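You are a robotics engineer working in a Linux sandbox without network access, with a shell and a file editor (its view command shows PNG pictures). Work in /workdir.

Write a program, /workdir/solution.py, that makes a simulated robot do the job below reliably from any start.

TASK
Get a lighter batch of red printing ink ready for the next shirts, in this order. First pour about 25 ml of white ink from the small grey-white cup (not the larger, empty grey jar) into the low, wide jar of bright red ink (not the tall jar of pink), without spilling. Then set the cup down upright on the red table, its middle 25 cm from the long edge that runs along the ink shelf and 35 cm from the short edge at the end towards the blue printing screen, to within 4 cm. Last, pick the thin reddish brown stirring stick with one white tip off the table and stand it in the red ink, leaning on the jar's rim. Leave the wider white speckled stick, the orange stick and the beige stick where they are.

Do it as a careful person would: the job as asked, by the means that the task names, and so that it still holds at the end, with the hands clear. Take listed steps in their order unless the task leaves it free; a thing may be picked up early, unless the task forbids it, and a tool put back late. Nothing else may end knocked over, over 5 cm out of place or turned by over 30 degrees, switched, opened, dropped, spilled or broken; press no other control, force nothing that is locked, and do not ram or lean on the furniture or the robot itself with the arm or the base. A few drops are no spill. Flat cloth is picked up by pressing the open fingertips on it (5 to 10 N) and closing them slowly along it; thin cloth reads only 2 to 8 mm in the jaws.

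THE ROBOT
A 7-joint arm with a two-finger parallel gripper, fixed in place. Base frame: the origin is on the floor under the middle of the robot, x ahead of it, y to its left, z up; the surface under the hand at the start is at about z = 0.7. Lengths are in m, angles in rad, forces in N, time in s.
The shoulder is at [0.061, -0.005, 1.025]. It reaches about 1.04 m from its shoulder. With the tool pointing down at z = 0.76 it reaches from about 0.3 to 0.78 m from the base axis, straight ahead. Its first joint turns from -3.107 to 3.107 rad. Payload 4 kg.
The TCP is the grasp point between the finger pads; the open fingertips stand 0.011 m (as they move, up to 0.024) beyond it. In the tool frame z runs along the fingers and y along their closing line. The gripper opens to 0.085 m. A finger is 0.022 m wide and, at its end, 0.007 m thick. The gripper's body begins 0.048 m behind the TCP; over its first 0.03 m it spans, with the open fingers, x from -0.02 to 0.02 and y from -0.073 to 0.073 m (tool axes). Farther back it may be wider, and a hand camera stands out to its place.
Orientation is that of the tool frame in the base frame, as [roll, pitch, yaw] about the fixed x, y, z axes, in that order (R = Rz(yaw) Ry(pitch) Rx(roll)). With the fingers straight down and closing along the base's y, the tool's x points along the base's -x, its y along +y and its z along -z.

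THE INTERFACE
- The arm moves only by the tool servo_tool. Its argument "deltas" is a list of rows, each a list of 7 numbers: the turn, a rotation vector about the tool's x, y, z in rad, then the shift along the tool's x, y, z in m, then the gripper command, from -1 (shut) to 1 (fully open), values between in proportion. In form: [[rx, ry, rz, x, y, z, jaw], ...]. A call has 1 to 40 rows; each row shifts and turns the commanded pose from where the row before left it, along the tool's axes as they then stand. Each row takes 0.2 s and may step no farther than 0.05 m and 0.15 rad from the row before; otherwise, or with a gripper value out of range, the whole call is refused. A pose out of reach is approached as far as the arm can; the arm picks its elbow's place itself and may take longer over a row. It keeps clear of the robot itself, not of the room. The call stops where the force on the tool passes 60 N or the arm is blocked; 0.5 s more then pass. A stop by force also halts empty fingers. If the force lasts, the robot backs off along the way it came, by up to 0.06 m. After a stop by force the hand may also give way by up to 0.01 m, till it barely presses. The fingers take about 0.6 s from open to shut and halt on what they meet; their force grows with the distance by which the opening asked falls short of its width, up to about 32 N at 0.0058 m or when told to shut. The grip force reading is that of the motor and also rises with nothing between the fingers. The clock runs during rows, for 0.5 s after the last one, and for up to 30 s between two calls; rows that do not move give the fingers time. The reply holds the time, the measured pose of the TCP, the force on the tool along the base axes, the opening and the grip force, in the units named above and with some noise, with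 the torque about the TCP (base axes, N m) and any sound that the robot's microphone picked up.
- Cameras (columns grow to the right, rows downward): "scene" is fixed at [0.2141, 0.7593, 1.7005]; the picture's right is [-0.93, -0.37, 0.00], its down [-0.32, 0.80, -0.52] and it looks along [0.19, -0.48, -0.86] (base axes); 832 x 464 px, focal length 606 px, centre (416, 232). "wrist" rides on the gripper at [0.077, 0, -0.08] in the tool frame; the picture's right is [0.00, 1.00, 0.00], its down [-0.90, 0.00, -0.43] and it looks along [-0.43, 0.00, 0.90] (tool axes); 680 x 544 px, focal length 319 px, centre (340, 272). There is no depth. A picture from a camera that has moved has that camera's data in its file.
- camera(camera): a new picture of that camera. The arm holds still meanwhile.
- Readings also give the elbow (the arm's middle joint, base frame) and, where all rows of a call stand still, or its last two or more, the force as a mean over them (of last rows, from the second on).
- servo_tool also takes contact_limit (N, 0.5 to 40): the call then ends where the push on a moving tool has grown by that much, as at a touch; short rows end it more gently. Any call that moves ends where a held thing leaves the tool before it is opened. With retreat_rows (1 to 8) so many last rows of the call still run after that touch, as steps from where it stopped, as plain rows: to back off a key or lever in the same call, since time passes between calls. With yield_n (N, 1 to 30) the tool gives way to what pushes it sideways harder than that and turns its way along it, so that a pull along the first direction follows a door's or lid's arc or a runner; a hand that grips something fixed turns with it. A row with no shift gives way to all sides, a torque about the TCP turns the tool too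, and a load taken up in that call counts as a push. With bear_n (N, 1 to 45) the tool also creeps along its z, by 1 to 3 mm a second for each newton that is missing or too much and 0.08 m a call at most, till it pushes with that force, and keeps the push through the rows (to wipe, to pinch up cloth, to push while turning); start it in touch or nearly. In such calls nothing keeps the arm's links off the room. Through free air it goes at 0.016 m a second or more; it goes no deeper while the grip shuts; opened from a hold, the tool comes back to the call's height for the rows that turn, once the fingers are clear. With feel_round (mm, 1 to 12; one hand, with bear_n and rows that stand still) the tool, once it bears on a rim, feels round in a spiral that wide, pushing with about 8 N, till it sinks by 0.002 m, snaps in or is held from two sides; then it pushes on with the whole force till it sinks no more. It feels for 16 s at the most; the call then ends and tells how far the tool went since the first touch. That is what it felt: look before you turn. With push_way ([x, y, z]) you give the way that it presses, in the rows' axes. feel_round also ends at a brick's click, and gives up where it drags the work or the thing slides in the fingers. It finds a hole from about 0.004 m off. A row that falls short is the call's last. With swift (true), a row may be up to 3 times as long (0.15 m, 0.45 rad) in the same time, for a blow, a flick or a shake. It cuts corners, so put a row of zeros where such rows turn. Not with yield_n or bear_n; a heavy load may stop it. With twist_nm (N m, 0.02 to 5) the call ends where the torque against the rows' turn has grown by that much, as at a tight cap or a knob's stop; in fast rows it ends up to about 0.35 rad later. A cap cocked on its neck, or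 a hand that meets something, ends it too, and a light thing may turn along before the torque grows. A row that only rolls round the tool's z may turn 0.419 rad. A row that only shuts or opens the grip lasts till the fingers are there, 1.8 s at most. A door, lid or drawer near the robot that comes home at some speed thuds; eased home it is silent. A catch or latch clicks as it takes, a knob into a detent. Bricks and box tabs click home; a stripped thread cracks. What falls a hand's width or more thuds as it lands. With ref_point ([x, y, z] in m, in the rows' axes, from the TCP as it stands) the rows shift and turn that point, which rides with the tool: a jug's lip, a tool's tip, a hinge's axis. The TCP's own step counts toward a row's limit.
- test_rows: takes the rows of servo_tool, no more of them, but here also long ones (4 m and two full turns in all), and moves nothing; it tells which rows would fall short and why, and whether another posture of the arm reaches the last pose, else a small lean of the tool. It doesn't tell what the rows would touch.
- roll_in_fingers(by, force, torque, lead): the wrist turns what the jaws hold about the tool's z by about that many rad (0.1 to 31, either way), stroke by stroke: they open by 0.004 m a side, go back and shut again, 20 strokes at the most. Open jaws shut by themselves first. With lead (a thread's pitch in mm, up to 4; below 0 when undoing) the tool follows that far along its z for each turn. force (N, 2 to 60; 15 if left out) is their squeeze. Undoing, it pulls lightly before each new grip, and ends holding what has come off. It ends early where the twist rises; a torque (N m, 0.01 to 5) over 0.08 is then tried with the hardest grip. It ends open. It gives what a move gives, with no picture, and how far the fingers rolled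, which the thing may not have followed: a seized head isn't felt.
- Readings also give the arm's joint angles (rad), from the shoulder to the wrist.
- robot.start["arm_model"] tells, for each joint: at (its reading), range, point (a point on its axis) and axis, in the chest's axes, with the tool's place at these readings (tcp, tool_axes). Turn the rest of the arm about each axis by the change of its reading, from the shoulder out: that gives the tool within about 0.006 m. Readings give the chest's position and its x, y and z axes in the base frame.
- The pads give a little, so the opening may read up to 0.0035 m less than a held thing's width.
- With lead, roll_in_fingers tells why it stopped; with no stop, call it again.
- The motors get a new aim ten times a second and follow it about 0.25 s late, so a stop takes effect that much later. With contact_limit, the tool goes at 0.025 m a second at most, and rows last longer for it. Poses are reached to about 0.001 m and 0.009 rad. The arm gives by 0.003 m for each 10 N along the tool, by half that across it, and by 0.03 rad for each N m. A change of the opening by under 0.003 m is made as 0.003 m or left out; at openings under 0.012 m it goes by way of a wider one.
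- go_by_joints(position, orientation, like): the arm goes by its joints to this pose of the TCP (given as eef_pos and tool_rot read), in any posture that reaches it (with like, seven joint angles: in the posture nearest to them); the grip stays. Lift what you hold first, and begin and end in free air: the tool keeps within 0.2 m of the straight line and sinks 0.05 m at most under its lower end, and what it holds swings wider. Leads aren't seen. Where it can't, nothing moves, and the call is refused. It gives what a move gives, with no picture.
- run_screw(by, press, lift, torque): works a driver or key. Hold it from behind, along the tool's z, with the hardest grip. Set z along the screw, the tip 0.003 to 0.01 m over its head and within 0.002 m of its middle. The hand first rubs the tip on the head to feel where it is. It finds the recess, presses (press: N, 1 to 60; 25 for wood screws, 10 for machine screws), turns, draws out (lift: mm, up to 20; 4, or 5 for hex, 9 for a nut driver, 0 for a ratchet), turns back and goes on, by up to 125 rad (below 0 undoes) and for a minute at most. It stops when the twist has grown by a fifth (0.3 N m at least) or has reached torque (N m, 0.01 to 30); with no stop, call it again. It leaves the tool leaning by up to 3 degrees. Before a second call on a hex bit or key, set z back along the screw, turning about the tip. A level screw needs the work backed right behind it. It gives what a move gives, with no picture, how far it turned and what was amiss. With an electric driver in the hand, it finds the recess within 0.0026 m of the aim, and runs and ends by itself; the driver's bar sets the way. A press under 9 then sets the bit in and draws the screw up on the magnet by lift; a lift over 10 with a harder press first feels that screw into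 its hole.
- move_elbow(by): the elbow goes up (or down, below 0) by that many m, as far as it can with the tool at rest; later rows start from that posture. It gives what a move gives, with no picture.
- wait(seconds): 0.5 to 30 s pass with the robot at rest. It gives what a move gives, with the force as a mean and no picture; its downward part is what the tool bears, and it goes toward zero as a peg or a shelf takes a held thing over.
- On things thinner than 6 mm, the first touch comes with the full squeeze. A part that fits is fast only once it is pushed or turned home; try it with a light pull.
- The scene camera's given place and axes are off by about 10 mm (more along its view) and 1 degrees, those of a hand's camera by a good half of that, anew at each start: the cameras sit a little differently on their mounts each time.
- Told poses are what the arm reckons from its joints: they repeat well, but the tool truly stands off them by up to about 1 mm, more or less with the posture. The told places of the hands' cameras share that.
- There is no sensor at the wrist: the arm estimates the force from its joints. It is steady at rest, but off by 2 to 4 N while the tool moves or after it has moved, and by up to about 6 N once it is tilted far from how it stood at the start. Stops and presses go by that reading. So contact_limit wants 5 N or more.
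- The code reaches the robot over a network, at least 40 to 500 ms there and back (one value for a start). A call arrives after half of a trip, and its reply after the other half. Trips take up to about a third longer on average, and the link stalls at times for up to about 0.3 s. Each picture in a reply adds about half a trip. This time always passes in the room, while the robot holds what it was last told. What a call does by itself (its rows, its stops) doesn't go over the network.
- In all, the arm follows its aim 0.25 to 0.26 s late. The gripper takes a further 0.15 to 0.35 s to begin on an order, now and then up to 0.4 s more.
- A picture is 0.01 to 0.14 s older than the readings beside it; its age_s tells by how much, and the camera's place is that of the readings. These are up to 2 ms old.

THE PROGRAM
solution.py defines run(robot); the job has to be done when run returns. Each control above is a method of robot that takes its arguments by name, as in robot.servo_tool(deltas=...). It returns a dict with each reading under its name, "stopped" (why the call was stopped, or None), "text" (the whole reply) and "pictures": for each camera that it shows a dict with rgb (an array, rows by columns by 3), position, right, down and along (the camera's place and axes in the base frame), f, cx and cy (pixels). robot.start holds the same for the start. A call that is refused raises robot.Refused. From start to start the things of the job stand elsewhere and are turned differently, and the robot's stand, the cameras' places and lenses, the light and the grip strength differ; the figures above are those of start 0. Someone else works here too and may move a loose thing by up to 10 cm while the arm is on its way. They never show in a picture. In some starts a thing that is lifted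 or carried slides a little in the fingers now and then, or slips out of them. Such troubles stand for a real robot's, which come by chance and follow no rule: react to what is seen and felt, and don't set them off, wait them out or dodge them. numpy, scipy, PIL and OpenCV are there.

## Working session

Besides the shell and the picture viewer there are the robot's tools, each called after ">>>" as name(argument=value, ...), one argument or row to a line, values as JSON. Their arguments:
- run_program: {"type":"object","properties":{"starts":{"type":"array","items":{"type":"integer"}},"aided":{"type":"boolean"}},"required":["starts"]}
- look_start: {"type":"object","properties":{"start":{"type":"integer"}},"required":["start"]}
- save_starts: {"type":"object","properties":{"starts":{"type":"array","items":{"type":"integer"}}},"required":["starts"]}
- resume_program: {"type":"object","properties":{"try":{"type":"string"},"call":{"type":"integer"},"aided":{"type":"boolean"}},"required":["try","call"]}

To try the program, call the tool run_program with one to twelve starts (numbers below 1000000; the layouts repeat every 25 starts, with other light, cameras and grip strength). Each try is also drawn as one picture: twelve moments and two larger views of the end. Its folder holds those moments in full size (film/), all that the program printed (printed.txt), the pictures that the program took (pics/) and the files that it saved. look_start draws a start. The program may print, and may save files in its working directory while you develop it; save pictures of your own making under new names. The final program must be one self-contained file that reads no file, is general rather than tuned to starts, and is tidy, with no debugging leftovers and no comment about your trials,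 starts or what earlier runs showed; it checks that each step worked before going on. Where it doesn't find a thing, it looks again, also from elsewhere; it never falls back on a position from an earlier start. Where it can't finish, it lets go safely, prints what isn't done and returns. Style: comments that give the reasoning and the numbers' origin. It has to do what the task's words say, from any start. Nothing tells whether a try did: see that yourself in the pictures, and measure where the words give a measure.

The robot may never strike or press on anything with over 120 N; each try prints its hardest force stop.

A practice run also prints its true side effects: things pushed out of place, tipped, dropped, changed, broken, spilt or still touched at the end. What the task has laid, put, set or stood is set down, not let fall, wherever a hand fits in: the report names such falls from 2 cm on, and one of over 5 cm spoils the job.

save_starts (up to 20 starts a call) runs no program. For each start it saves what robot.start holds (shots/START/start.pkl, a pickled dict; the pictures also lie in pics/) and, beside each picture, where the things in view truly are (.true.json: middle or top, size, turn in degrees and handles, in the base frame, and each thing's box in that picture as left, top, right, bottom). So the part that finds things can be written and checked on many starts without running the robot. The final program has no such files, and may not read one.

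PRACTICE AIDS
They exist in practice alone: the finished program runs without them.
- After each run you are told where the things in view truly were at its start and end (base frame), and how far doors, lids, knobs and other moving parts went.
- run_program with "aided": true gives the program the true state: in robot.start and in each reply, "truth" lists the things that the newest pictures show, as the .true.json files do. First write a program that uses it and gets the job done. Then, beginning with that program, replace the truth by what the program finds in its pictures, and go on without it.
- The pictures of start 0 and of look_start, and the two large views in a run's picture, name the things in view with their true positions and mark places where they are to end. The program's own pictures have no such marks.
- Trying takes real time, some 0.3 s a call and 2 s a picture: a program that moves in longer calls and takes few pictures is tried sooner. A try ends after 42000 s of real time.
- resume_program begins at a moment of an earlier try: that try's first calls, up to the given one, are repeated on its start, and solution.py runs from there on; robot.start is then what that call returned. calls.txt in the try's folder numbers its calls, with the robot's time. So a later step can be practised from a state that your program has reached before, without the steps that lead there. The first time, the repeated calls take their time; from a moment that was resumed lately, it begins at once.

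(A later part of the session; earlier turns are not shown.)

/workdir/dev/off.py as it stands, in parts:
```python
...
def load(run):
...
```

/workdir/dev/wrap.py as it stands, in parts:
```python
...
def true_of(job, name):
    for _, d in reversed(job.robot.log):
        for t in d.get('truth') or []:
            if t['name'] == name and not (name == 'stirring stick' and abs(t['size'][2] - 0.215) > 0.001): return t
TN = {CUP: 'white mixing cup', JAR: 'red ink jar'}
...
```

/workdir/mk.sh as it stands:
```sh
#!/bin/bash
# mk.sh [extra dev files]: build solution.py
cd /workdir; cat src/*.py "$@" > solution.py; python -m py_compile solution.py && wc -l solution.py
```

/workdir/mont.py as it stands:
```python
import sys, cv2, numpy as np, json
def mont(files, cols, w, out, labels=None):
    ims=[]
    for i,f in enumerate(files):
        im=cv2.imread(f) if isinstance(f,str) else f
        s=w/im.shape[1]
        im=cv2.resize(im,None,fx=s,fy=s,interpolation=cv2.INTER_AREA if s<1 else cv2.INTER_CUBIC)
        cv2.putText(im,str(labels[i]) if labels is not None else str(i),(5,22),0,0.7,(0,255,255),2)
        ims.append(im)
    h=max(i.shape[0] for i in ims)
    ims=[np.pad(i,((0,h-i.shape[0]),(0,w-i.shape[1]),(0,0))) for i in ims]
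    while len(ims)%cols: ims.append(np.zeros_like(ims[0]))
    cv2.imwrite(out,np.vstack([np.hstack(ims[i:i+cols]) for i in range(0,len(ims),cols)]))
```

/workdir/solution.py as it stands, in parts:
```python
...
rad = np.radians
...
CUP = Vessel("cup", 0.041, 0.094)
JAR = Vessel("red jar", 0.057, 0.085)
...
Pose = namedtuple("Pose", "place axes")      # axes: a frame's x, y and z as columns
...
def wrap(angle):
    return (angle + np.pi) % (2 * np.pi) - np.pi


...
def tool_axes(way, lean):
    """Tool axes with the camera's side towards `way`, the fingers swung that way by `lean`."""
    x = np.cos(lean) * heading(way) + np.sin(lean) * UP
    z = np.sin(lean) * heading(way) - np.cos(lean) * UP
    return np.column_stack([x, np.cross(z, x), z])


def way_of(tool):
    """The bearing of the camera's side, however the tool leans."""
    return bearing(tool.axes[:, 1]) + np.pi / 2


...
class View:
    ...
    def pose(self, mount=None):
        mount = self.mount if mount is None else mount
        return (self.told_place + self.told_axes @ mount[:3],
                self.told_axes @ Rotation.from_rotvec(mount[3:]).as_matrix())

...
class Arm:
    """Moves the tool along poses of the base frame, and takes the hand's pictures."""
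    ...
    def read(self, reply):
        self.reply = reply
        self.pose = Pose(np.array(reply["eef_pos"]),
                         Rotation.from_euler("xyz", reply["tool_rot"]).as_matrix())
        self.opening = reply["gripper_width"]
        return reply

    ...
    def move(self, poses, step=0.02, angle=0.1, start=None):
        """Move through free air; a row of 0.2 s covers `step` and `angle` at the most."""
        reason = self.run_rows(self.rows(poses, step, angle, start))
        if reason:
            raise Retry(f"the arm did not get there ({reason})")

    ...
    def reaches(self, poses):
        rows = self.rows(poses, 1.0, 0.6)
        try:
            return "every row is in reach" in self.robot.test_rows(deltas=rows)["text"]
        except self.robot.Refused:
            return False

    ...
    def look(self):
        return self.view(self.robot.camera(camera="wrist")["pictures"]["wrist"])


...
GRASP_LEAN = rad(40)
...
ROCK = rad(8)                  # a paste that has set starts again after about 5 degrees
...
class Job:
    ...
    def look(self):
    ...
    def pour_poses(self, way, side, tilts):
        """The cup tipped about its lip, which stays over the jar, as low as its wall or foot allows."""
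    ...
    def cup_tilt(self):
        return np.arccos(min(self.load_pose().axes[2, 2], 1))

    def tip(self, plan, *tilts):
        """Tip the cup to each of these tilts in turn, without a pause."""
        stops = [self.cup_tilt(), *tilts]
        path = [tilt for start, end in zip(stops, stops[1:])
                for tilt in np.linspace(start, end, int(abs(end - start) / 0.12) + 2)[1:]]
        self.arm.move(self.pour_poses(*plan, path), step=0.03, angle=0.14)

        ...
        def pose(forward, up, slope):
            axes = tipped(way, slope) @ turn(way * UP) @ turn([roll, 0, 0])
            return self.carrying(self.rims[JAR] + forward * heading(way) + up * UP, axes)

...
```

```bash
cd /workdir && cat src/c_sense.py
```

```text
# ---------------------------------------------------------------- the held cup and its ink

# A cup that is held at a tilt for DRAIN_TIME keeps a certain volume, however full it was. That
# is 110 ml at `tilt`, and 1 ml less for each `per_ml` more. Plain geometry gives 63 degrees
# and 0.16; ink heaps up behind the lip, the more so if it is a paste that films the wall.
Ink = namedtuple("Ink", "tilt per_ml")
PASTE = Ink(rad(76.8), rad(0.227))
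RUNNY = Ink(rad(70.5), rad(0.17))
DRAIN_TIME = 9.0
ML_PER_DEPTH = 1e6 * np.pi * CUP_BORE ** 2
RING_DEPTH = 0.086         # the dark ring round the bare floor begins this far under the rim
RIM_IN_SIGHT = rad(np.arange(-140, 141, 3.0))      # the palm hides the rear of the held cup


def circle_through(view, pixels, radius, middle, free=np.eye(3)):
    """Move a level circle's middle along the `free` directions until most of these pixels lie
    on it. Returns the middle and the share of the pixels that do."""
    def misses(shift):
        trial = middle + shift @ free
        return np.linalg.norm((view.cast(pixels, trial[2]) - trial)[:, :2], axis=1) - radius

    shift = np.zeros(len(free))
    for slack in (0.001, 0.0002):
        shift = least_squares(misses, shift, loss="cauchy", f_scale=slack, x_scale=0.001).x
    return middle + shift @ free, np.mean(abs(misses(shift)) < 0.0004)


def held_rim(view, up):
    """The middle of the rim, in a view from the cup's reckoned frame; None if unclear.
    Ink hides its lowest part. It has a strong outer edge and a faint inner one."""
    image = np.log(cv2.GaussianBlur(view.rgb, (0, 0), 0.7) + 30)
    outward = heading(RIM_IN_SIGHT)
    outward = outward[outward @ up > -0.8]
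    middles = np.mgrid[-16:17, -4:5, -32:9:2].reshape(3, -1).T * 0.0005
    score = 0
    for radius, contrast in ((CUP.radius, 0.4), (CUP_BORE, 0.1)):
        inside, outside = (view.sample(image, middles[:, None] + (radius + offset) * outward)
                           for offset in (-0.0006, 0.0006))
        score += np.tanh(np.linalg.norm(outside - inside, axis=-1) / contrast).mean(1)
    middle = middles[score.argmax()]
    points = middle + (CUP.radius + np.linspace(-0.0015, 0.0015, 31))[:, None] * outward[:, None]
    slope = ndimage.gaussian_filter1d(view.sample(view.rgb, points), 3, axis=1, order=1)
    edge = points[np.arange(len(points)), np.linalg.norm(slope, axis=-1).argmax(1)]
    middle, fit = circle_through(view, view.project(edge), CUP.radius, middle)
    return middle if fit > 0.5 else None


def wall_ends(view, rim, bearings):
    """Going down the cup's inner wall at these bearings: the pixels of the first sharp edge, and
    whether the picture turns brighter there. Shading changes slowly, so a median takes it out."""
    outward, deep = heading(bearings), rim - 0.06 * UP
    start = view.cast(view.project(rim + CUP_BORE * outward - 0.025 * UP), deep[2])
    steps = (deep + 0.02 * outward - start) / 240
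    points = start[:, None] + np.arange(240)[:, None] * steps[:, None]
    image = view.sample(cv2.GaussianBlur(view.rgb.mean(-1), (0, 0), 0.8), points)
    slope = np.gradient(ndimage.gaussian_filter(image, 1.5), axis=1) / (image + 20)
    slope = (slope - ndimage.median_filter(slope, (1, 41))) / np.linalg.norm(steps, axis=1)[:, None]
    edges = (abs(slope) == ndimage.maximum_filter1d(abs(slope), 7)) & (abs(slope) > 60)     # 6 % a mm
    first = np.arange(len(edges)), edges.argmax(1)
    return view.project(points[first]), slope[first][edges.any(1)] > 0


def ink_level(view, rim, up):
    """The middle of the ink's surface in the upright cup, and its ml; Nones if unclear."""
    pixels, _ = wall_ends(view, rim, rad(np.arange(0, 360, 1.0)))
    middle, fit = circle_through(view, pixels, CUP_BORE, rim - 0.06 * UP)
    return (middle, ML_PER_DEPTH * (CUP_DEPTH - rim[2] + middle[2])) if fit > 0.6 else (None, None)


def ink_mark(view, rim, up, fill):
    """The middle of a circle on the tipped cup's upper wall, and the kind of ink. A paste leaves
    a bright film up to its old level; runny ink bares a dark ring round the floor."""
    pixels, brighter = wall_ends(view, rim, bearing(up) + rad(np.arange(-45, 46, 1.0)))
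    ink = PASTE if 2 * brighter.sum() > len(brighter) else RUNNY
    depth = CUP_DEPTH - fill / ML_PER_DEPTH if ink is PASTE else RING_DEPTH
    middle, fit = circle_through(view, pixels, CUP_BORE, rim - depth * UP, np.eye(3)[:1])
    return (middle, ink) if fit > 0.3 else (None, None)


def seat_of_cup(view, cup, inner_circle):
    """The held cup's true frame, from its reckoned one, and what else `inner_circle` tells.
    The rim gives its place; a circle deep inside, how far it has swung between the pads."""
    for _ in range(3):
        local, up = view.seen_from(cup), UP @ cup.axes
        rim = held_rim(local, up)
        if rim is None:
            return None, None
        inner, finding = inner_circle(local, rim, up)
        swing = 0 if inner is None else np.arctan2(inner[0] - rim[0], rim[2] - inner[2])
        cup = Pose(cup.place + cup.axes @ rim, cup.axes @ turn([0, -swing, 0]))
        if abs(swing) < rad(0.5):
            break
    return cup, finding


def ink_runs_over(view, cup):
    """Whether pale ink bulges over the tipped cup's lip, along a third of its lowest 60 degrees."""
    outward = heading(bearing(-UP @ cup.axes) + rad(np.arange(-30, 31, 1.0))) @ cup.axes.T
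    return np.mean(view.sample(view.tints[0], cup.place + (CUP.radius + 0.0015) * outward[None]) < 0.45) > 1 / 3


def ink_change(before, after, cup):
    """The share of the held cup's mouth that has changed between two pictures. Grain and shifting
    light alter the brightness there by under 15 %; a moving edge of ink alters it by 50 %."""
    rim = cup.place + CUP.radius * heading(RIM_IN_SIGHT) @ cup.axes.T
    mouth = cv2.fillConvexPoly(np.zeros_like(after.open), after.project(rim).astype(np.int32), 1) > 0
    old, new = (np.log(cv2.GaussianBlur(view.rgb.mean(-1), (0, 0), 1.5)[mouth] + 20)
                for view in (before, after))
    return np.mean(abs(new - old - np.median(new - old)) > 0.15)


def white_share(view, rim):
    """How much of the jar's mouth shows white ink. Red ink has a redness near 2, white near 0."""
    grid = level_grid(rim, JAR_BORE, 0.001, rim[2])
    mouth = (np.linalg.norm(grid - rim, axis=-1) < JAR_BORE - 0.008) & view.sees(grid)
    return (mouth & (view.sample(view.tints[0], grid) < 1)).sum() / (mouth.sum() + 1)


def jar_match(view, rim):
    """How well the jar's mouth fits this place, where too little of it is in sight for a circle:
    the share of ink red just inside the rim, less that just outside. The table is less red."""
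    outward = heading(rad(np.arange(0, 360, 3.0)))
    rings = rim + np.array([JAR_BORE - 0.005, JAR.radius + 0.008])[:, None, None] * outward
    seen = view.sees(rings)
    inside, outside = ((view.sample(view.tints[0], rings) > 1.3) & seen).sum(1) / (seen.sum(1) + 1)
    return inside - outside


# ---------------------------------------------------------------- the stick

# Foot near the far wall, shaft on the near rim: 0.12 m of the stick lie inside the jar, which
# is more than half, so it rests. The grip has to be outside of the jar.
STICK_FOOT = 0.036
STICK_SLOPE = np.arctan2(JAR.height - JAR_FLOOR, STICK_FOOT + JAR_BORE)
STICK_GRIP = 0.16          # from the end of the white tip
STICK_PIVOT = STICK_GRIP + 0.011       # it sags about the pads' rear edge


def strip_contrast(view, starts, ends):
    """For each strip from start to end, how much more green it reflects than its two sides
    (a log ratio), and its redness. The reddish brown wood is twice as green as the table."""
    starts, ends = np.atleast_2d(starts, ends)
    points = starts[:, None] + np.linspace(0, 1, 25)[:, None] * (ends - starts)[:, None]
    across = np.cross(ends - starts, UP)[:, None]
    across *= STICK_WIDTH / np.linalg.norm(across, axis=-1, keepdims=True)
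    green = np.log(cv2.GaussianBlur(view.rgb[..., 1], (0, 0), 0.7) + 10)
    left, inner_left, inner_right, right = (view.sample(green, points + share * across)
                                            for share in (-0.85, -0.12, 0.12, 0.85))
    contrast = np.minimum(inner_left, inner_right) - np.maximum(left, right)
    return (np.median(contrast * view.sees(points), axis=1),
            np.median(view.sample(view.tints[0], points), axis=1))


def looks_brown(contrast, redness):
    return (contrast > 0.12) & (redness > 0.3) & (redness < 1.1)


def find_stick(view, table):
    """The stick lying on the table, as a frame at the end of its white tip with x pointing out
    of that end; None if unseen. On its face or on its edge, it is a strip that is greener than
    the table: brown wood, and then a tip that is white, or redder after a dip in the ink."""
    cell = 0.002
    grid = level_grid(table.middle, table.half + 0.02, cell, TABLE_Z + STICK_THICKNESS, table.axes)
    green, redness, yellowness = (view.sample(image, grid) for image in (view.rgb[..., 1], *view.tints))
    strip = (cv2.morphologyEx(np.log(green + 10), cv2.MORPH_TOPHAT, disk(5)) > 0.2) & view.sees(grid)
    pale = redness < 0.22
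    # The orange stick is too yellow for wood; the blurred edge of a pale thing only looks like it.
    wood = 1.0 * (strip & (yellowness < 0.4) & ~ndimage.binary_dilation(pale, disk(2)))
    tip = (strip & pale & (green > 100)) + wood * (0.7 + 0.1 * redness)
    borders = np.argwhere(strip & ndimage.binary_dilation(wood, disk(3)))
    aheads = heading(rad(np.arange(0, 360, 2.0)))[:, :2]

    def share(image, ahead, start, end):
        spots = borders[:, None] + np.linspace(start, end, 16)[:, None] * ahead / cell
        return ndimage.map_coordinates(image, spots.T, order=1).mean(0)

    scores = np.array([share(wood, ahead, -0.009, STICK_TIP - STICK_LENGTH)
                       + share(tip, ahead, cell, STICK_TIP - cell) for ahead in aheads])
    if scores.max(initial=0) < 1.65:       # of 2; an inked tip scores 0.2 less than a white one
        return None
    # The stick is several cells wide, so its axis is the mean of the fits that are nearly best.
    best = np.unravel_index(scores.argmax(), scores.shape)
    weights = (np.maximum(scores - scores.max() + 0.15, 0) * (aheads @ aheads[best[0]] > 0.9)[:, None]
               * (np.linalg.norm(borders - borders[best[1]], axis=1) < 10))
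    way = bearing(weights.sum(1) @ aheads @ table.axes)
    border = grid[0, 0] + cell * np.average(borders, 0, weights.sum(0)) @ table.axes
    # The table's trim and the outlines of jars can look the same, but lack red top on both sides.
    sides = level_grid(border, (0.084, 0.012), 0.024, TABLE_Z, turn(way * UP).T)
    if np.mean(view.sample(view.table_mask(), sides).min(1) > 0.5) < 1 / 3:
        return None
    return Pose(at_height(border + STICK_TIP * heading(way), TABLE_Z), turn(way * UP))


def stick_lies_at(view, stick):
    """Whether the stick lies within about 7 mm of this frame, judged by the piece that the
    camera sees from just over the grip: where the brown wood turns white."""
    ahead = stick.axes[:, 0]
    marks = (stick.place - STICK_TIP * ahead + STICK_THICKNESS * UP
             + np.linspace(-0.005, 0.005, 11)[:, None] * stick.axes[:, 1])
    brown = looks_brown(*strip_contrast(view, marks - 0.003 * ahead, marks - 0.011 * ahead))
    contrast, redness = strip_contrast(view, marks + 0.003 * ahead, marks + 0.011 * ahead)
    return bool((brown & (contrast > 0.5) & (redness < 0.22)).any())


def stick_sag(view):
    """How far the held stick has pivoted down between the pads, in a view from its reckoned frame;
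    0 if unclear. Its white part looks the narrower, the farther it has sunk from the camera."""
    cell, marks = 0.0001, np.array([0.013 - STICK_TIP, 0])
    green = view.sample(view.rgb[..., 1], level_grid(marks, (0.007, 0.01), cell, STICK_THICKNESS))
    slope = ndimage.gaussian_filter1d(green, 5, axis=1, order=1)
    low, width, high = np.percentile(slope.argmin(1) - slope.argmax(1), [25, 50, 75]) * cell
    if high - low > 0.0006 or not 0.7 < width / STICK_TIP_WIDTH < 1:
        return 0.0
    sunk = (view.pose()[0][2] - STICK_THICKNESS) * (STICK_TIP_WIDTH / width - 1)
    return np.arctan2(sunk, marks[0] + STICK_PIVOT)


def stick_leans_in(view, rim, way):
    """Whether the stick, its foot towards `way`, rises from the ink, covers the jar's red wall and
    goes on over the rim. Beside it there may be glare inside, and anything at all outside."""
    side, skew = (a.ravel() for a in np.meshgrid(way + np.pi + rad(np.arange(-30, 31, 1.0)),
                                                 rad(np.arange(-30, 31, 2.0))))
    rest = rim + JAR_BORE * heading(side) + STICK_THICKNESS * UP
    rising = np.cos(STICK_SLOPE) * heading(side + skew) + np.sin(STICK_SLOPE) * UP
    inside, on_wall, outside = (strip_contrast(view, rest + start * rising, rest + end * rising)
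                                for start, end in ((-0.03, -0.01), (-0.008, 0.002), (0.005, 0.06)))
    return bool((looks_brown(1, inside[1]) & looks_brown(*on_wall)
                 & looks_brown(abs(outside[0]), outside[1])).any())


# ---------------------------------------------------------------- free space

class Room:
    """How far points are from the things on the table. A spot is free if some picture shows
    the red top behind it."""

    CELL = 0.01
    TALLEST = 0.25

    def __init__(self, table, views, left_out):
        flat = level_grid(table.middle, table.half + 0.15, self.CELL, TABLE_Z, table.axes)
        levels = np.arange(45)
        spots = flat.reshape(-1, 1, 3) + self.CELL * levels[:, None] * UP
        free = np.tile(levels * self.CELL >= self.TALLEST, (len(spots), 1))
        for view in views:
            red = cv2.medianBlur((view.table_mask() > 0).astype(np.uint8), 5)
            margin = view.sample(cv2.distanceTransform(red, cv2.DIST_L2, 3), spots)
            place, axes = view.pose()
            free |= margin * ((spots - place) @ axes[:, 2]) / view.focal > self.CELL / 2
        taken = ~free.reshape(*flat.shape[:2], -1)
        for middle, radius in left_out:
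            taken[np.linalg.norm((flat - middle)[..., :2], axis=-1) < radius + 0.02] = False
        offsets = (flat - table.middle) @ table.axes.T
        taken &= (abs(offsets) < table.half - 0.02).all(-1)[..., None]

        # No picture clears the space right over a thing's middle, so each thing gets the
        # height of the lowest quarter of its columns. Jars widen by a cell on the way up.
        columns = np.logical_and.accumulate(taken, axis=2).sum(2)
        things, count = ndimage.label(ndimage.binary_opening(columns > 0, disk(2)))
        tops = np.array([0] + [np.percentile(columns[things == n], 25) for n in range(1, count + 1)])
        solid = levels < ndimage.grey_dilation(tops[things], size=3)[..., None]

        # Sticks lean up to 7 cm out of jars; they hang together with them, lower than 15 cm.
        tall = solid[..., 8]
        near = ndimage.binary_dilation(tall, disk(7))[..., None] & (levels > 5) & (levels < 15)
        solid = ndimage.binary_propagation(solid & tall[..., None], np.ones((3, 3, 3)), taken & near) | solid
        solid[offsets[..., 1] > table.half[1]] = True        # the shelf's side
        self.distance = ndimage.distance_transform_edt(~solid) * self.CELL
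        self.corner, self.axes = flat[0, 0], np.vstack([table.axes, UP])

    def gap(self, points):
        cells = (points - self.corner) @ self.axes.T / self.CELL
        return ndimage.map_coordinates(self.distance, np.moveaxis(cells, -1, 0), order=1,
                                       mode="nearest")


def vessel_gap(points, vessel, rim):
    beside = np.linalg.norm((points - rim)[..., :2], axis=-1) - vessel.radius
    return np.hypot(np.maximum(beside, 0), np.maximum(points[..., 2] - rim[2], 0))
```

```bash
cd /workdir && cat runs/046_start312/pics/051_wrist.json; echo; cat runs/046_start312/pics/049_wrist.json; echo; python3 -c "
import json,glob
for f in glob.glob('shots/12/pics/*scene*.true.json'):
    for t in json.load(open(f)) if isinstance(json.load(open(f)),list) else json.load(open(f)).get('things'):
        print(t['name'], t.get('centre') or t.get('top'), t.get('size'), t.get('yaw'))
"
```

```text
{"position": [0.3146, 0.5805, 0.9932], "right": [0.8808, -0.4735, 0.0015], "down": [-0.4584, -0.8534, -0.2484], "along": [0.1189, 0.2181, -0.9687], "f": 318.9, "cx": 340.0, "cy": 272.0, "age_s": 0.049}
{"position": [0.3136, 0.5808, 0.8834], "right": [0.8809, -0.4734, 0.0024], "down": [-0.4578, -0.8532, -0.2498], "along": [0.1203, 0.2189, -0.9683], "f": 318.9, "cx": 340.0, "cy": 272.0, "age_s": 0.046}
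white mixing cup [0.309, 0.576, 0.747] [0.08, 0.08, 0.094] 134.0
red ink jar [0.457, 0.451, 0.743] [0.112, 0.112, 0.085] 24.0
folding table [0.403, 0.403, 0.7] [0.84, 0.38] -45.0
stirring stick [0.476, 0.179, 0.702] [0.011, 0.004, 0.215] -45.0
red jar [0.457, 0.451, 0.704] [0.071, 0.071] 24.0
sponge [0.097, 0.5, 0.718] None None
paper sheet [0.115, 0.5, 0.7] None None
```

View /workdir/runs/046_start312/film.png

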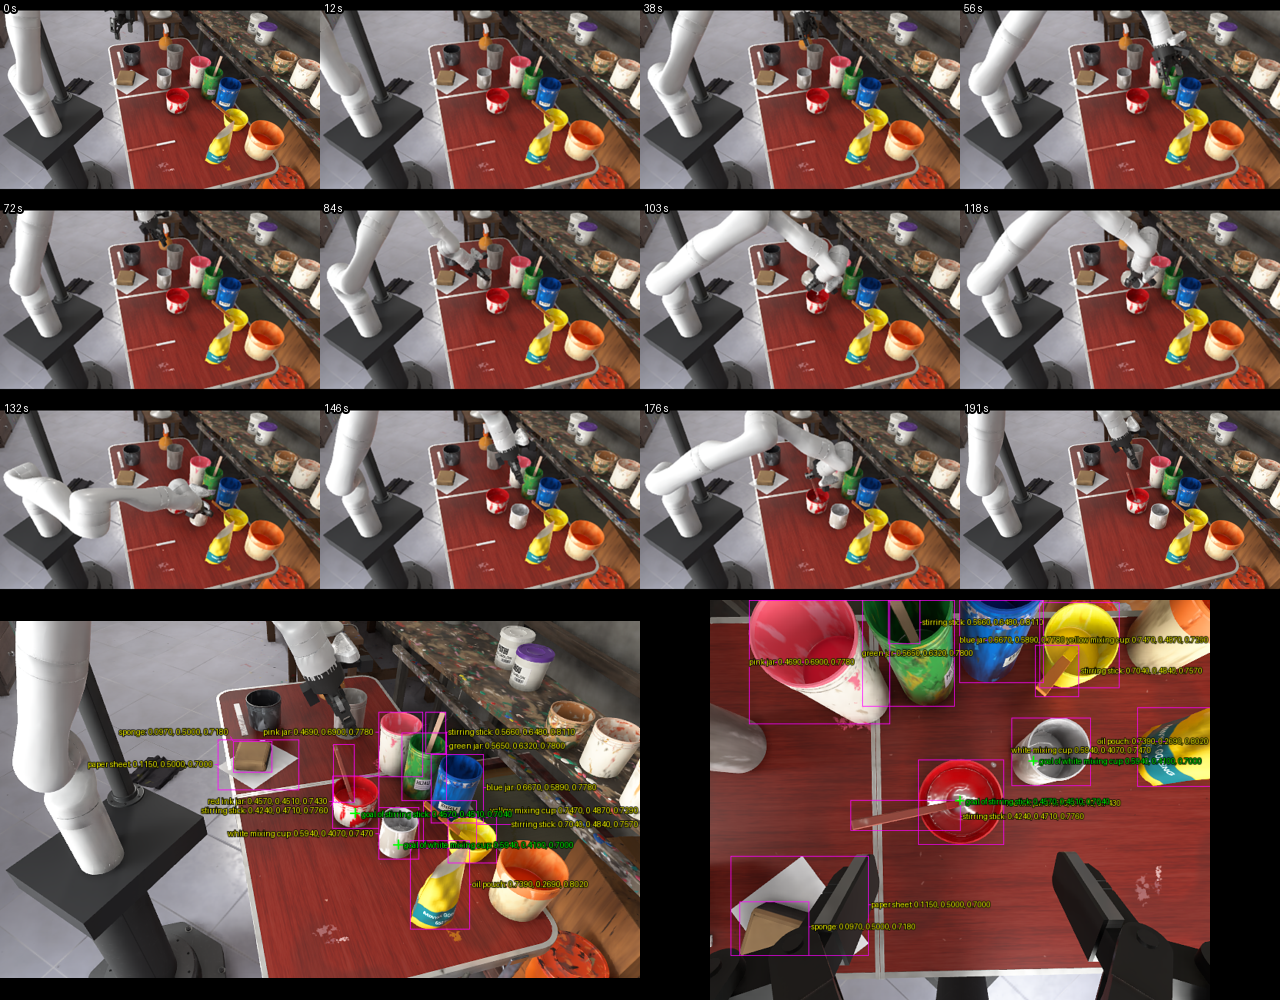

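```bash
cd /workdir && cat > dev/x_dump2.py <<'EOF'

def _run(robot):
    job = Job.__new__(Job); arm = job.arm = Arm.__new__(Arm); job.robot = arm.robot = robot
    arm.jaw = -1; arm.mount = np.zeros(6); arm.read(robot.start); arm.shoulder = np.array([0.061, 0, 1.025]); arm.hand_length = 0.3
    job.load = CUP; job.views = []
    job.hold = Pose(np.array([0.4, 0.7, -21.3]) / 1e3, tool_axes(0, GRASP_LEAN))
    print('way', np.degrees(way_of(arm.pose)), 'tilt', np.degrees(job.cup_tilt()), arm.pose.place)
    job.rims = {JAR: np.array([0.38, 0.32, 0.785])}
    here = way_of(arm.pose)
    plans = sorted([(abs(wrap(rad(w) - here)), rad(w), rad(s)) for w in range(-100, 181, 15) for s in (-45, 45)])
    for _, *plan in plans:
        if arm.reaches(job.pour_poses(*plan, rad([0, 30, 60, 90, 105]))): break
    print('plan', np.degrees(plan))
    arm.move([job.pour_poses(*plan, [0])[0]])
    job.tip(plan, rad(90))
    try: job.tip(plan, rad(105))
    except Retry as e: print(e)
    top = job.cup_tilt()
    for _ in range(12): job.tip(plan, top - ROCK, top)
    arm.look(); print('top', np.degrees(top), (true_of(job, TN[CUP]) or {}).get('tilt'))
    job.tip(plan, 0)
    arm.look()
EOF
./mk.sh dev/wrap.py dev/x_dump2.py && python3 -c "import ast;ast.parse(open('solution.py').read())"
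```

```text
1581 solution.py
```

>>> resume_program(
  try="046_start312",
  call=70,
  aided=true,
)

```text
start 312: the program ran to its end; ended at 153 s after 19 calls; force stops 0; side effects: spilled 95 ml or g; white cup is still touched; something was spilt; picture: runs/047_start312/film.png
truly, at the start (base frame, m): white mixing cup middle [0.309, 0.576, 0.747], turned 134.0 degrees; red ink jar middle [0.457, 0.451, 0.743], turned 24.0 degrees; folding table top [0.403, 0.403, 0.7], turned -45.0 degrees; stirring stick middle [0.475, 0.179, 0.702], turned -45.0 degrees; sponge middle [0.097, 0.5, 0.718]; paper sheet middle [0.115, 0.5, 0.7], its own corners [[0.025, 0.42, 0.7], [0.176, 0.396, 0.7], [0.205, 0.58, 0.7], [0.055, 0.604, 0.7]], 100% lying open; open mixing tub middle [0.01, 0.682, 0.748], turned -45.0 degrees
truly, at the end (base frame, m): white mixing cup middle [0.364, 0.346, 0.85], turned 62.0 degrees; red ink jar middle [0.457, 0.451, 0.743], turned 24.0 degrees; folding table top [0.403, 0.403, 0.7], turned -45.0 degrees; stirring stick middle [0.475, 0.179, 0.702], turned -45.0 degrees; red jar top [0.457, 0.451, 0.704], turned 24.0 degrees; paper sheet middle [0.115, 0.5, 0.7], its own corners [[0.025, 0.42, 0.7], [0.176, 0.396, 0.7], [0.205, 0.58, 0.7], [0.055, 0.604, 0.7]], 100% lying open; sponge middle [0.097, 0.5, 0.718]; green jar middle [0.565, 0.632, 0.78], turned -45.0 degrees; stirring stick middle [0.566, 0.648, 0.811], turned 179.0 degrees; pink jar middle [0.469, 0.69, 0.778], turned -45.0 degrees; stirring stick middle [0.704, 0.484, 0.757], turned -86.0 degrees; oil pouch middle [0.739, 0.269, 0.802], turned -45.0 degrees; blue jar middle [0.667, 0.589, 0.778], turned -45.0 degrees; yellow mixing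 cup middle [0.747, 0.487, 0.729], turned -45.0 degrees
way -5.533956959728399 tilt 0.274371314272246 [0.4287 0.4654 0.8754]
plan [-10. -45.]
top 105.3697823952868 105
end at 152.6 calls 19 low elbow 0.997
```

>>> resume_program(
  try="046_start312",
  call=43,
  aided=true,
)

```text
start 312: the program ran to its end; ended at 120 s after 19 calls; force stops 0; side effects: spilled 118 ml or g; white cup is still touched; something was spilt; picture: runs/048_start312/film.png
truly, at the start (base frame, m): white mixing cup middle [0.309, 0.576, 0.747], turned 134.0 degrees; red ink jar middle [0.457, 0.451, 0.743], turned 24.0 degrees; folding table top [0.403, 0.403, 0.7], turned -45.0 degrees; stirring stick middle [0.475, 0.179, 0.702], turned -45.0 degrees; sponge middle [0.097, 0.5, 0.718]; paper sheet middle [0.115, 0.5, 0.7], its own corners [[0.025, 0.42, 0.7], [0.176, 0.396, 0.7], [0.205, 0.58, 0.7], [0.055, 0.604, 0.7]], 100% lying open; open mixing tub middle [0.01, 0.682, 0.748], turned -45.0 degrees
truly, at the end (base frame, m): white mixing cup middle [0.363, 0.346, 0.85], turned 61.0 degrees; red ink jar middle [0.457, 0.451, 0.743], turned 24.0 degrees; folding table top [0.403, 0.403, 0.7], turned -45.0 degrees; stirring stick middle [0.475, 0.179, 0.702], turned -45.0 degrees; red jar top [0.457, 0.451, 0.704], turned 24.0 degrees; paper sheet middle [0.115, 0.5, 0.7], its own corners [[0.025, 0.42, 0.7], [0.176, 0.396, 0.7], [0.205, 0.58, 0.7], [0.055, 0.604, 0.7]], 100% lying open; sponge middle [0.097, 0.5, 0.718]; green jar middle [0.565, 0.632, 0.78], turned -45.0 degrees; stirring stick middle [0.566, 0.648, 0.811], turned 179.0 degrees; pink jar middle [0.469, 0.69, 0.778], turned -45.0 degrees; stirring stick middle [0.704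, 0.484, 0.757], turned -86.0 degrees; oil pouch middle [0.739, 0.269, 0.802], turned -45.0 degrees; blue jar middle [0.667, 0.589, 0.778], turned -45.0 degrees; yellow mixing cup middle [0.747, 0.487, 0.729], turned -45.0 degrees
way -5.227497723284565 tilt 0.28947304670122254 [0.3182 0.464  0.8822]
plan [-10. -45.]
top 105.02501699398562 105
end at 119.8 calls 19 low elbow 0.9961
```

```bash
cd /workdir && ./mk.sh && cmp solution.py dev/clean_046.py && cat t120.py && cat t127.py && cat dev/x_drip.py && cat dev/x_dose.py && for s in 305 308 316; do echo == $s; cat runs/046_start$s/printed.txt; done
```

```text
1470 solution.py
# t120.py  RUN:cupx,cupy,jarx,jary ... : close-ups of cup foot and jar at the end
import sys,glob,json,cv2,numpy as np
from mont import mont
def proj(j,p):
    j=j if 'position' in j else j[list(j)[0]]
    d=np.array(p)-j['position']; z=d@j['along']
    return np.array([j['cx']+j['f']*(d@j['right'])/z, j['cy']+j['f']*(d@j['down'])/z]),z
def crop(f,p,half):
    j=json.load(open(f[:-4]+'.json')); c,z=proj(j,p); r=int(half*j['f']/z)
    im=cv2.copyMakeBorder(cv2.imread(f),400,400,400,400,0); x,y=(c+400).astype(int)
    if not(r<x<im.shape[1]-r and r<y<im.shape[0]-r): return np.zeros((50,50,3),np.uint8)
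    return im[y-r:y+r,x-r:x+r].copy()
ims=[];lab=[]
for a in sys.argv[1:]:
    run,v=a.split(':'); cx,cy,jx,jy=map(float,v.split(','))
    fs=sorted(glob.glob(f'runs/{run}/pics/*_wrist.png'))
    js=[json.load(open(f[:-4]+'.json')) for f in fs]
    top=[f for f,j in zip(fs,js) if np.hypot(j['position'][0]-cx,j['position'][1]-cy)<0.2 and j['position'][2]>1.05 and j['along'][2]<-0.85]
    half=fs[len(fs)//2]
    top=[f for f in top if f>half]
    ims+=[crop(top[0],[cx,cy,0.72],0.11),crop(fs[-1],[cx,cy,0.72],0.11),crop(fs[-1],[jx,jy,0.76],0.15)]
    lab+=[run.split('start')[1]]*3
mont(ims,6,270,'v/m.png',lab)
import glob,json,subprocess,shutil
exec(open('solution.py').read())
from mont import mont
D={301:(.589,.34,.418,.387,.403,.333,-45,.342,.516),303:(.599,-.271,.506,-.102,.47,-.15,-90,.348,-.009),305:(.583,.338,.447,.422,.403,.333,-45,.268,.329),
308:(.652,.269,.499,.359,.474,.262,-45,.366,.2),310:(.653,.268,.462,.384,.474,.262,-45,.286,.52),312:(.594,.407,.457,.451,.403,.403,-45,.309,.576),
316:(.582,.338,.353,.514,.403,.333,-45,.263,.296),319:(.665,.478,.519,.552,.474,.474,-45,.269,.756),320:(.585,.342,.414,.349,.403,.333,-45,.378,.514),324:(.657,.347,.401,.489,.474,.333,-45,.583,.452)}
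subprocess.run(['python3','t120.py']+[f'046_start{s}:'+','.join(map(str,v[:4])) for s,v in D.items()]); shutil.copy('v/m.png','v/m2.png')
def view(f,m):
    j=json.load(open(f[:-4]+'.json')); j['rgb']=cv2.imread(f)[...,::-1]; v=View(j,m)
    ax=v.told_axes@np.linalg.inv(Rotation.from_matrix(np.column_stack([[0,1,0],[-.9026,0,-.4305],[-.4305,0,.9026]])).as_matrix())
    cax=ax@tool_axes(0,GRASP_LEAN).T
    return v,Pose(v.told_place-ax@CAMERA+0.021*cax[:,2],cax)
ims=[];lab=[]
for s,(x,y,jx,jy,tx,ty,a,cx,cy) in D.items():
    a=rad(a); o=np.array([x-tx,y-ty,0]); miss=np.hypot(o@heading(a)-.13,o@heading(a+np.pi/2)-.14)
    fs=sorted(glob.glob(f'runs/046_start{s}/pics/*_wrist.png')); js=[json.load(open(f[:-4]+'.json')) for f in fs]
    vs=[view(f,np.zeros(6))[0] for f in fs[:12]]
    m,ci,_=solve_mount({v:list(filter(None,(find_rim(w,v,np.array(r),0.03) for w in vs))) for v,r in ((JAR,[jx,jy,.785]),(CUP,[cx,cy,.794]))})
    p=[view(f,m) for f,j in zip(fs[:-5],js) if 0.84<j['position'][2]<0.96 and j['down'][2]>0.3 and j['along'][2]>-0.86]
    print(s,'miss',round(miss*1e3),'change',[round(1e3*float(ink_change(u[0],*w))) for u,w in zip(p[1:-4],p[2:-4])])
    row=[]
    for v,_ in (p[0],p[-1]):
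        far=bearing(ci[JAR]-v.pose()[0]); pts=ci[JAR]+0.052*heading(far+rad(np.linspace(-70,70,100)))[None]-np.arange(0.022,0.057,0.0002)[:,None,None]*UP
        im=v.sample(v.rgb,pts); row.append(np.clip(im*255/np.percentile(im[...,0],98),0,255)[...,::-1].astype(np.uint8))
    ims+=[np.ascontiguousarray(p[k][0].rgb[:420,100:580,::-1].astype(np.uint8)) for k in (3,-5,-4)]+[np.hstack(row)]; lab+=[s]*4
mont(ims,8,210,'v/m.png',lab)

import os
CASES = {127: dict(plan=rad([83, 40]), jar=[0.6235, 0.4088, 0.7844], hold=[0.5, 0.1, -22.3], swing=0, spot=[0.76, 0.30], way=rad(22))}
def mini(robot, case):
    c = CASES[case]
    job = Job.__new__(Job); arm = job.arm = Arm.__new__(Arm); job.robot = arm.robot = robot
    arm.jaw = -1; arm.mount = np.zeros(6); arm.read(robot.start); arm.shoulder = np.array([0.061, 0, 1.025]); arm.hand_length = 0.3
    job.rims = {JAR: np.array(c['jar'])}; job.load = CUP; job.views = []
    job.hold = Pose(np.array(c['hold']) / 1e3, turn([0, rad(c['swing']), 0]) @ tool_axes(0, GRASP_LEAN))
    return job, c
def snap(job): job.robot.camera(camera='scene')
def finish(job, c):
    arm = job.arm
    above, standing, _ = job.cup_down_poses(np.array(c['spot']), c['way'])
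    arm.move(arm.sweep(raised(arm.pose, above.place[2]), above)); snap(job)
    arm.move([shifted(standing, 0.02 * UP)], step=0.015); snap(job)
    arm.feel([shifted(standing, 0.01 * UP), shifted(standing, -0.012 * UP)], 6, 0.003); snap(job)
    job.let_go(); snap(job)
    job.look_at(np.array([*c['spot'], 0.7]) + 0.1 * heading(c['way'] + c['plan'][1]), height=0.3)
def _run(robot):
    job, c = mini(robot, CASE); plan = c['plan']
    print('tilt', np.degrees(job.cup_tilt()))
    shed(job, plan)
    job.tip(plan, 0); snap(job)
    finish(job, c)

LIP_AHEAD = 0.085
SIDES = rad([-45, 45])
def jar_match(*a): return 1
def white_share(*a): return 0.2
_confirm = Job.confirm
Job.confirm = lambda s, v, w: s.look() if (v is JAR and s.load is CUP) else _confirm(s, v, w)
_drain = Job.drain
def drain(job, plan, tilt, ink):
    t0 = job.robot.t; r = _drain(job, plan, tilt, ink)
    print('fill', round(job.fill, 1), 'aim', round(np.degrees(tilt), 1), 'tilt', round(np.degrees(job.cup_tilt()), 1), 'true', true_of(job, TN[CUP])['tilt'], 'dt', round(job.robot.t - t0, 1), kind(ink), CH)
    return r
Job.drain = drain
def _run(robot):
    job = Job(robot); job.attempt(job.survey); job.attempt(job.pour)
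    print('after', job.check_cup())
== 305
Setback: the cup does not sit in the fingers as it should.
Setback: the stick is not where it was.
== 308
Setback: the stick is not where it was.
== 316
```

```bash
cd /workdir && python3 t120.py 046_start305:.583,.338,.447,.422 046_start308:.652,.269,.499,.359 046_start316:.582,.338,.353,.514 046_start319:.665,.478,.519,.552 && cp v/m.png v/drips046.png
```

```text
(no output)
```

View /workdir/v/drips046.png

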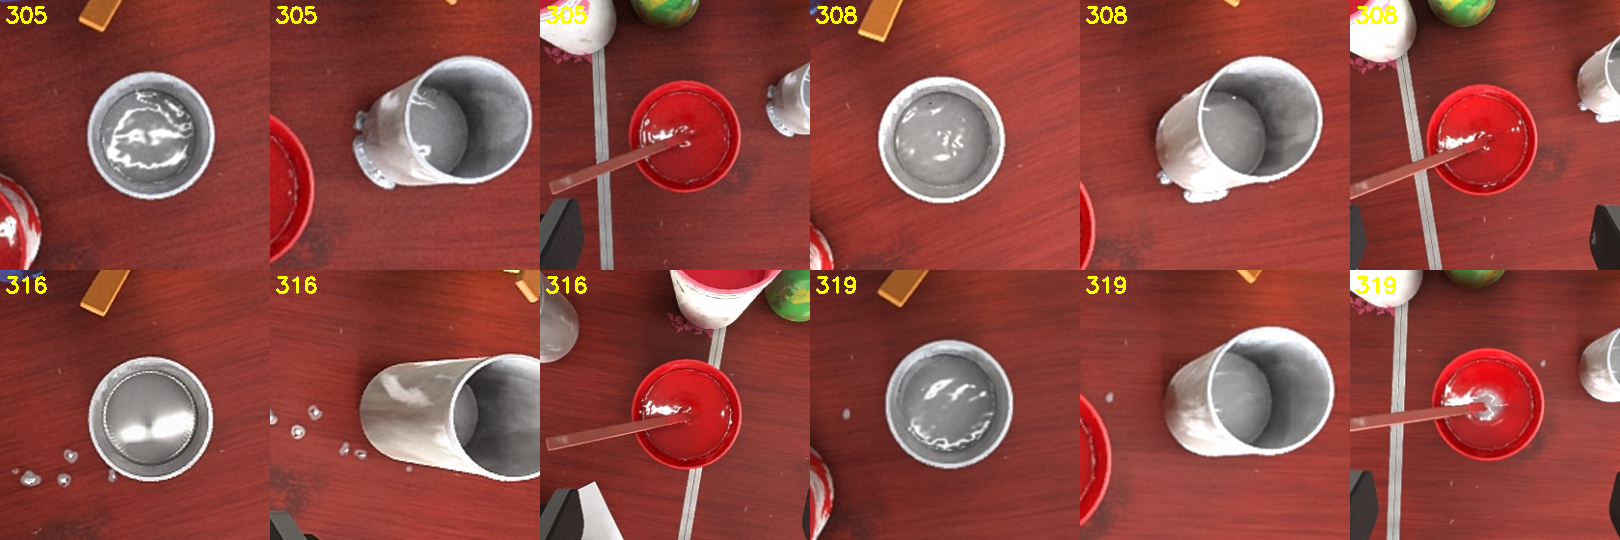

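```bash
cd /workdir && sed -n 36,90p runs/046_start316/calls.txt | tr '\n' ';'; echo; echo; sed -n 50,115p runs/046_start305/calls.txt | tr '\n' ';'; echo; echo;  sed -n 36,90p runs/046_start308/calls.txt | tr '\n' ';'
```

```text
36 89.2 s wait;37 89.3 s camera;38 92.8 s servo_tool;39 92.8 s camera;40 93.3 s test_rows;41 96.7 s servo_tool;42 96.8 s camera;43 97.1 s camera;44 100.7 s servo_tool;45 100.8 s camera;46 102.4 s servo_tool;47 102.5 s camera;48 103.8 s servo_tool;49 103.9 s camera;50 105.7 s servo_tool;51 105.8 s camera;52 108.2 s servo_tool;53 108.2 s camera;54 109.4 s servo_tool;55 109.5 s camera;56 110.7 s servo_tool;57 110.8 s camera;58 112.1 s servo_tool;59 112.2 s camera;60 116.4 s servo_tool;61 116.5 s camera;62 120.3 s servo_tool;63 120.4 s camera;64 124.3 s servo_tool;65 124.4 s camera;66 128.3 s servo_tool;67 128.4 s camera;68 131.2 s servo_tool;69 131.3 s test_rows;70 135.7 s servo_tool;71 135.8 s camera;72 137.8 s servo_tool;73 138.0 s camera;74 141.1 s servo_tool;75 142.2 s servo_tool;76 143.3 s wait;77 145.3 s servo_tool;78 148.2 s servo_tool;79 148.9 s servo_tool;80 150.0 s wait;81 158.0 s go_by_joints;82 158.1 s camera;83 160.1 s go_by_joints;84 160.2 s camera;85 160.5 s test_rows;86 161.9 s servo_tool;87 163.0 s wait;88 166.0 s servo_tool;89 168.5 s servo_tool;90 168.6 s camera;

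50 129.4 s wait;51 130.6 s servo_tool;52 132.0 s wait;53 139.1 s go_by_joints;54 139.6 s camera;55 140.3 s test_rows;56 144.6 s servo_tool;57 145.2 s camera;58 150.9 s servo_tool;59 151.3 s camera;60 154.1 s servo_tool;61 156.1 s servo_tool;62 157.6 s wait;63 158.0 s camera;64 161.7 s servo_tool;65 162.2 s camera;66 163.2 s test_rows;67 165.6 s servo_tool;68 166.1 s camera;69 166.9 s camera;70 170.3 s servo_tool;71 170.8 s camera;72 172.9 s servo_tool;73 173.4 s camera;74 175.3 s servo_tool;75 175.7 s camera;76 177.9 s servo_tool;77 178.4 s camera;78 180.5 s servo_tool;79 180.9 s camera;80 182.7 s servo_tool;81 183.2 s camera;82 188.0 s servo_tool;83 188.5 s camera;84 192.8 s servo_tool;85 193.5 s camera;86 197.8 s servo_tool;87 198.2 s camera;88 202.6 s servo_tool;89 203.1 s camera;90 206.5 s servo_tool;91 207.0 s test_rows;92 210.5 s servo_tool;93 211.1 s camera;94 213.8 s servo_tool;95 214.2 s camera;96 217.3 s servo_tool;97 218.8 s servo_tool;98 220.2 s wait;99 222.6 s servo_tool;100 225.3 s servo_tool;101 226.5 s servo_tool;102 227.9 s wait;103 232.3 s go_by_joints;104 232.8 s camera;105 235.2 s go_by_joints;106 235.6 s camera;107 236.7 s test_rows;108 238.7 s servo_tool;109 240.1 s wait;110 243.4 s servo_tool;111 245.9 s servo_tool;112 246.4 s camera;113 248.5 s wait;114 250.1 s servo_tool;115 251.5 s wait;

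36 95.2 s wait;37 95.5 s camera;38 99.1 s servo_tool;39 99.3 s camera;40 100.2 s test_rows;41 103.2 s servo_tool;42 103.4 s camera;43 104.0 s camera;44 107.2 s servo_tool;45 107.4 s camera;46 109.1 s servo_tool;47 109.4 s camera;48 111.0 s servo_tool;49 111.2 s camera;50 113.1 s servo_tool;51 113.5 s camera;52 115.3 s servo_tool;53 115.5 s camera;54 117.0 s servo_tool;55 117.3 s camera;56 118.7 s servo_tool;57 119.0 s camera;58 123.7 s servo_tool;59 123.9 s camera;60 128.0 s servo_tool;61 128.2 s camera;62 132.3 s servo_tool;63 132.6 s camera;64 136.7 s servo_tool;65 136.9 s camera;66 139.8 s servo_tool;67 140.2 s test_rows;68 143.7 s servo_tool;69 143.9 s camera;70 146.4 s servo_tool;71 146.6 s camera;72 149.8 s servo_tool;73 150.9 s servo_tool;74 152.2 s wait;75 154.3 s servo_tool;76 157.7 s servo_tool;77 158.7 s servo_tool;78 159.9 s wait;79 162.6 s go_by_joints;80 163.0 s camera;81 165.2 s go_by_joints;82 165.5 s camera;83 166.1 s test_rows;84 167.9 s servo_tool;85 169.1 s wait;86 172.2 s servo_tool;87 174.6 s servo_tool;88 174.8 s camera;89 176.8 s wait;90 178.1 s servo_tool;
```

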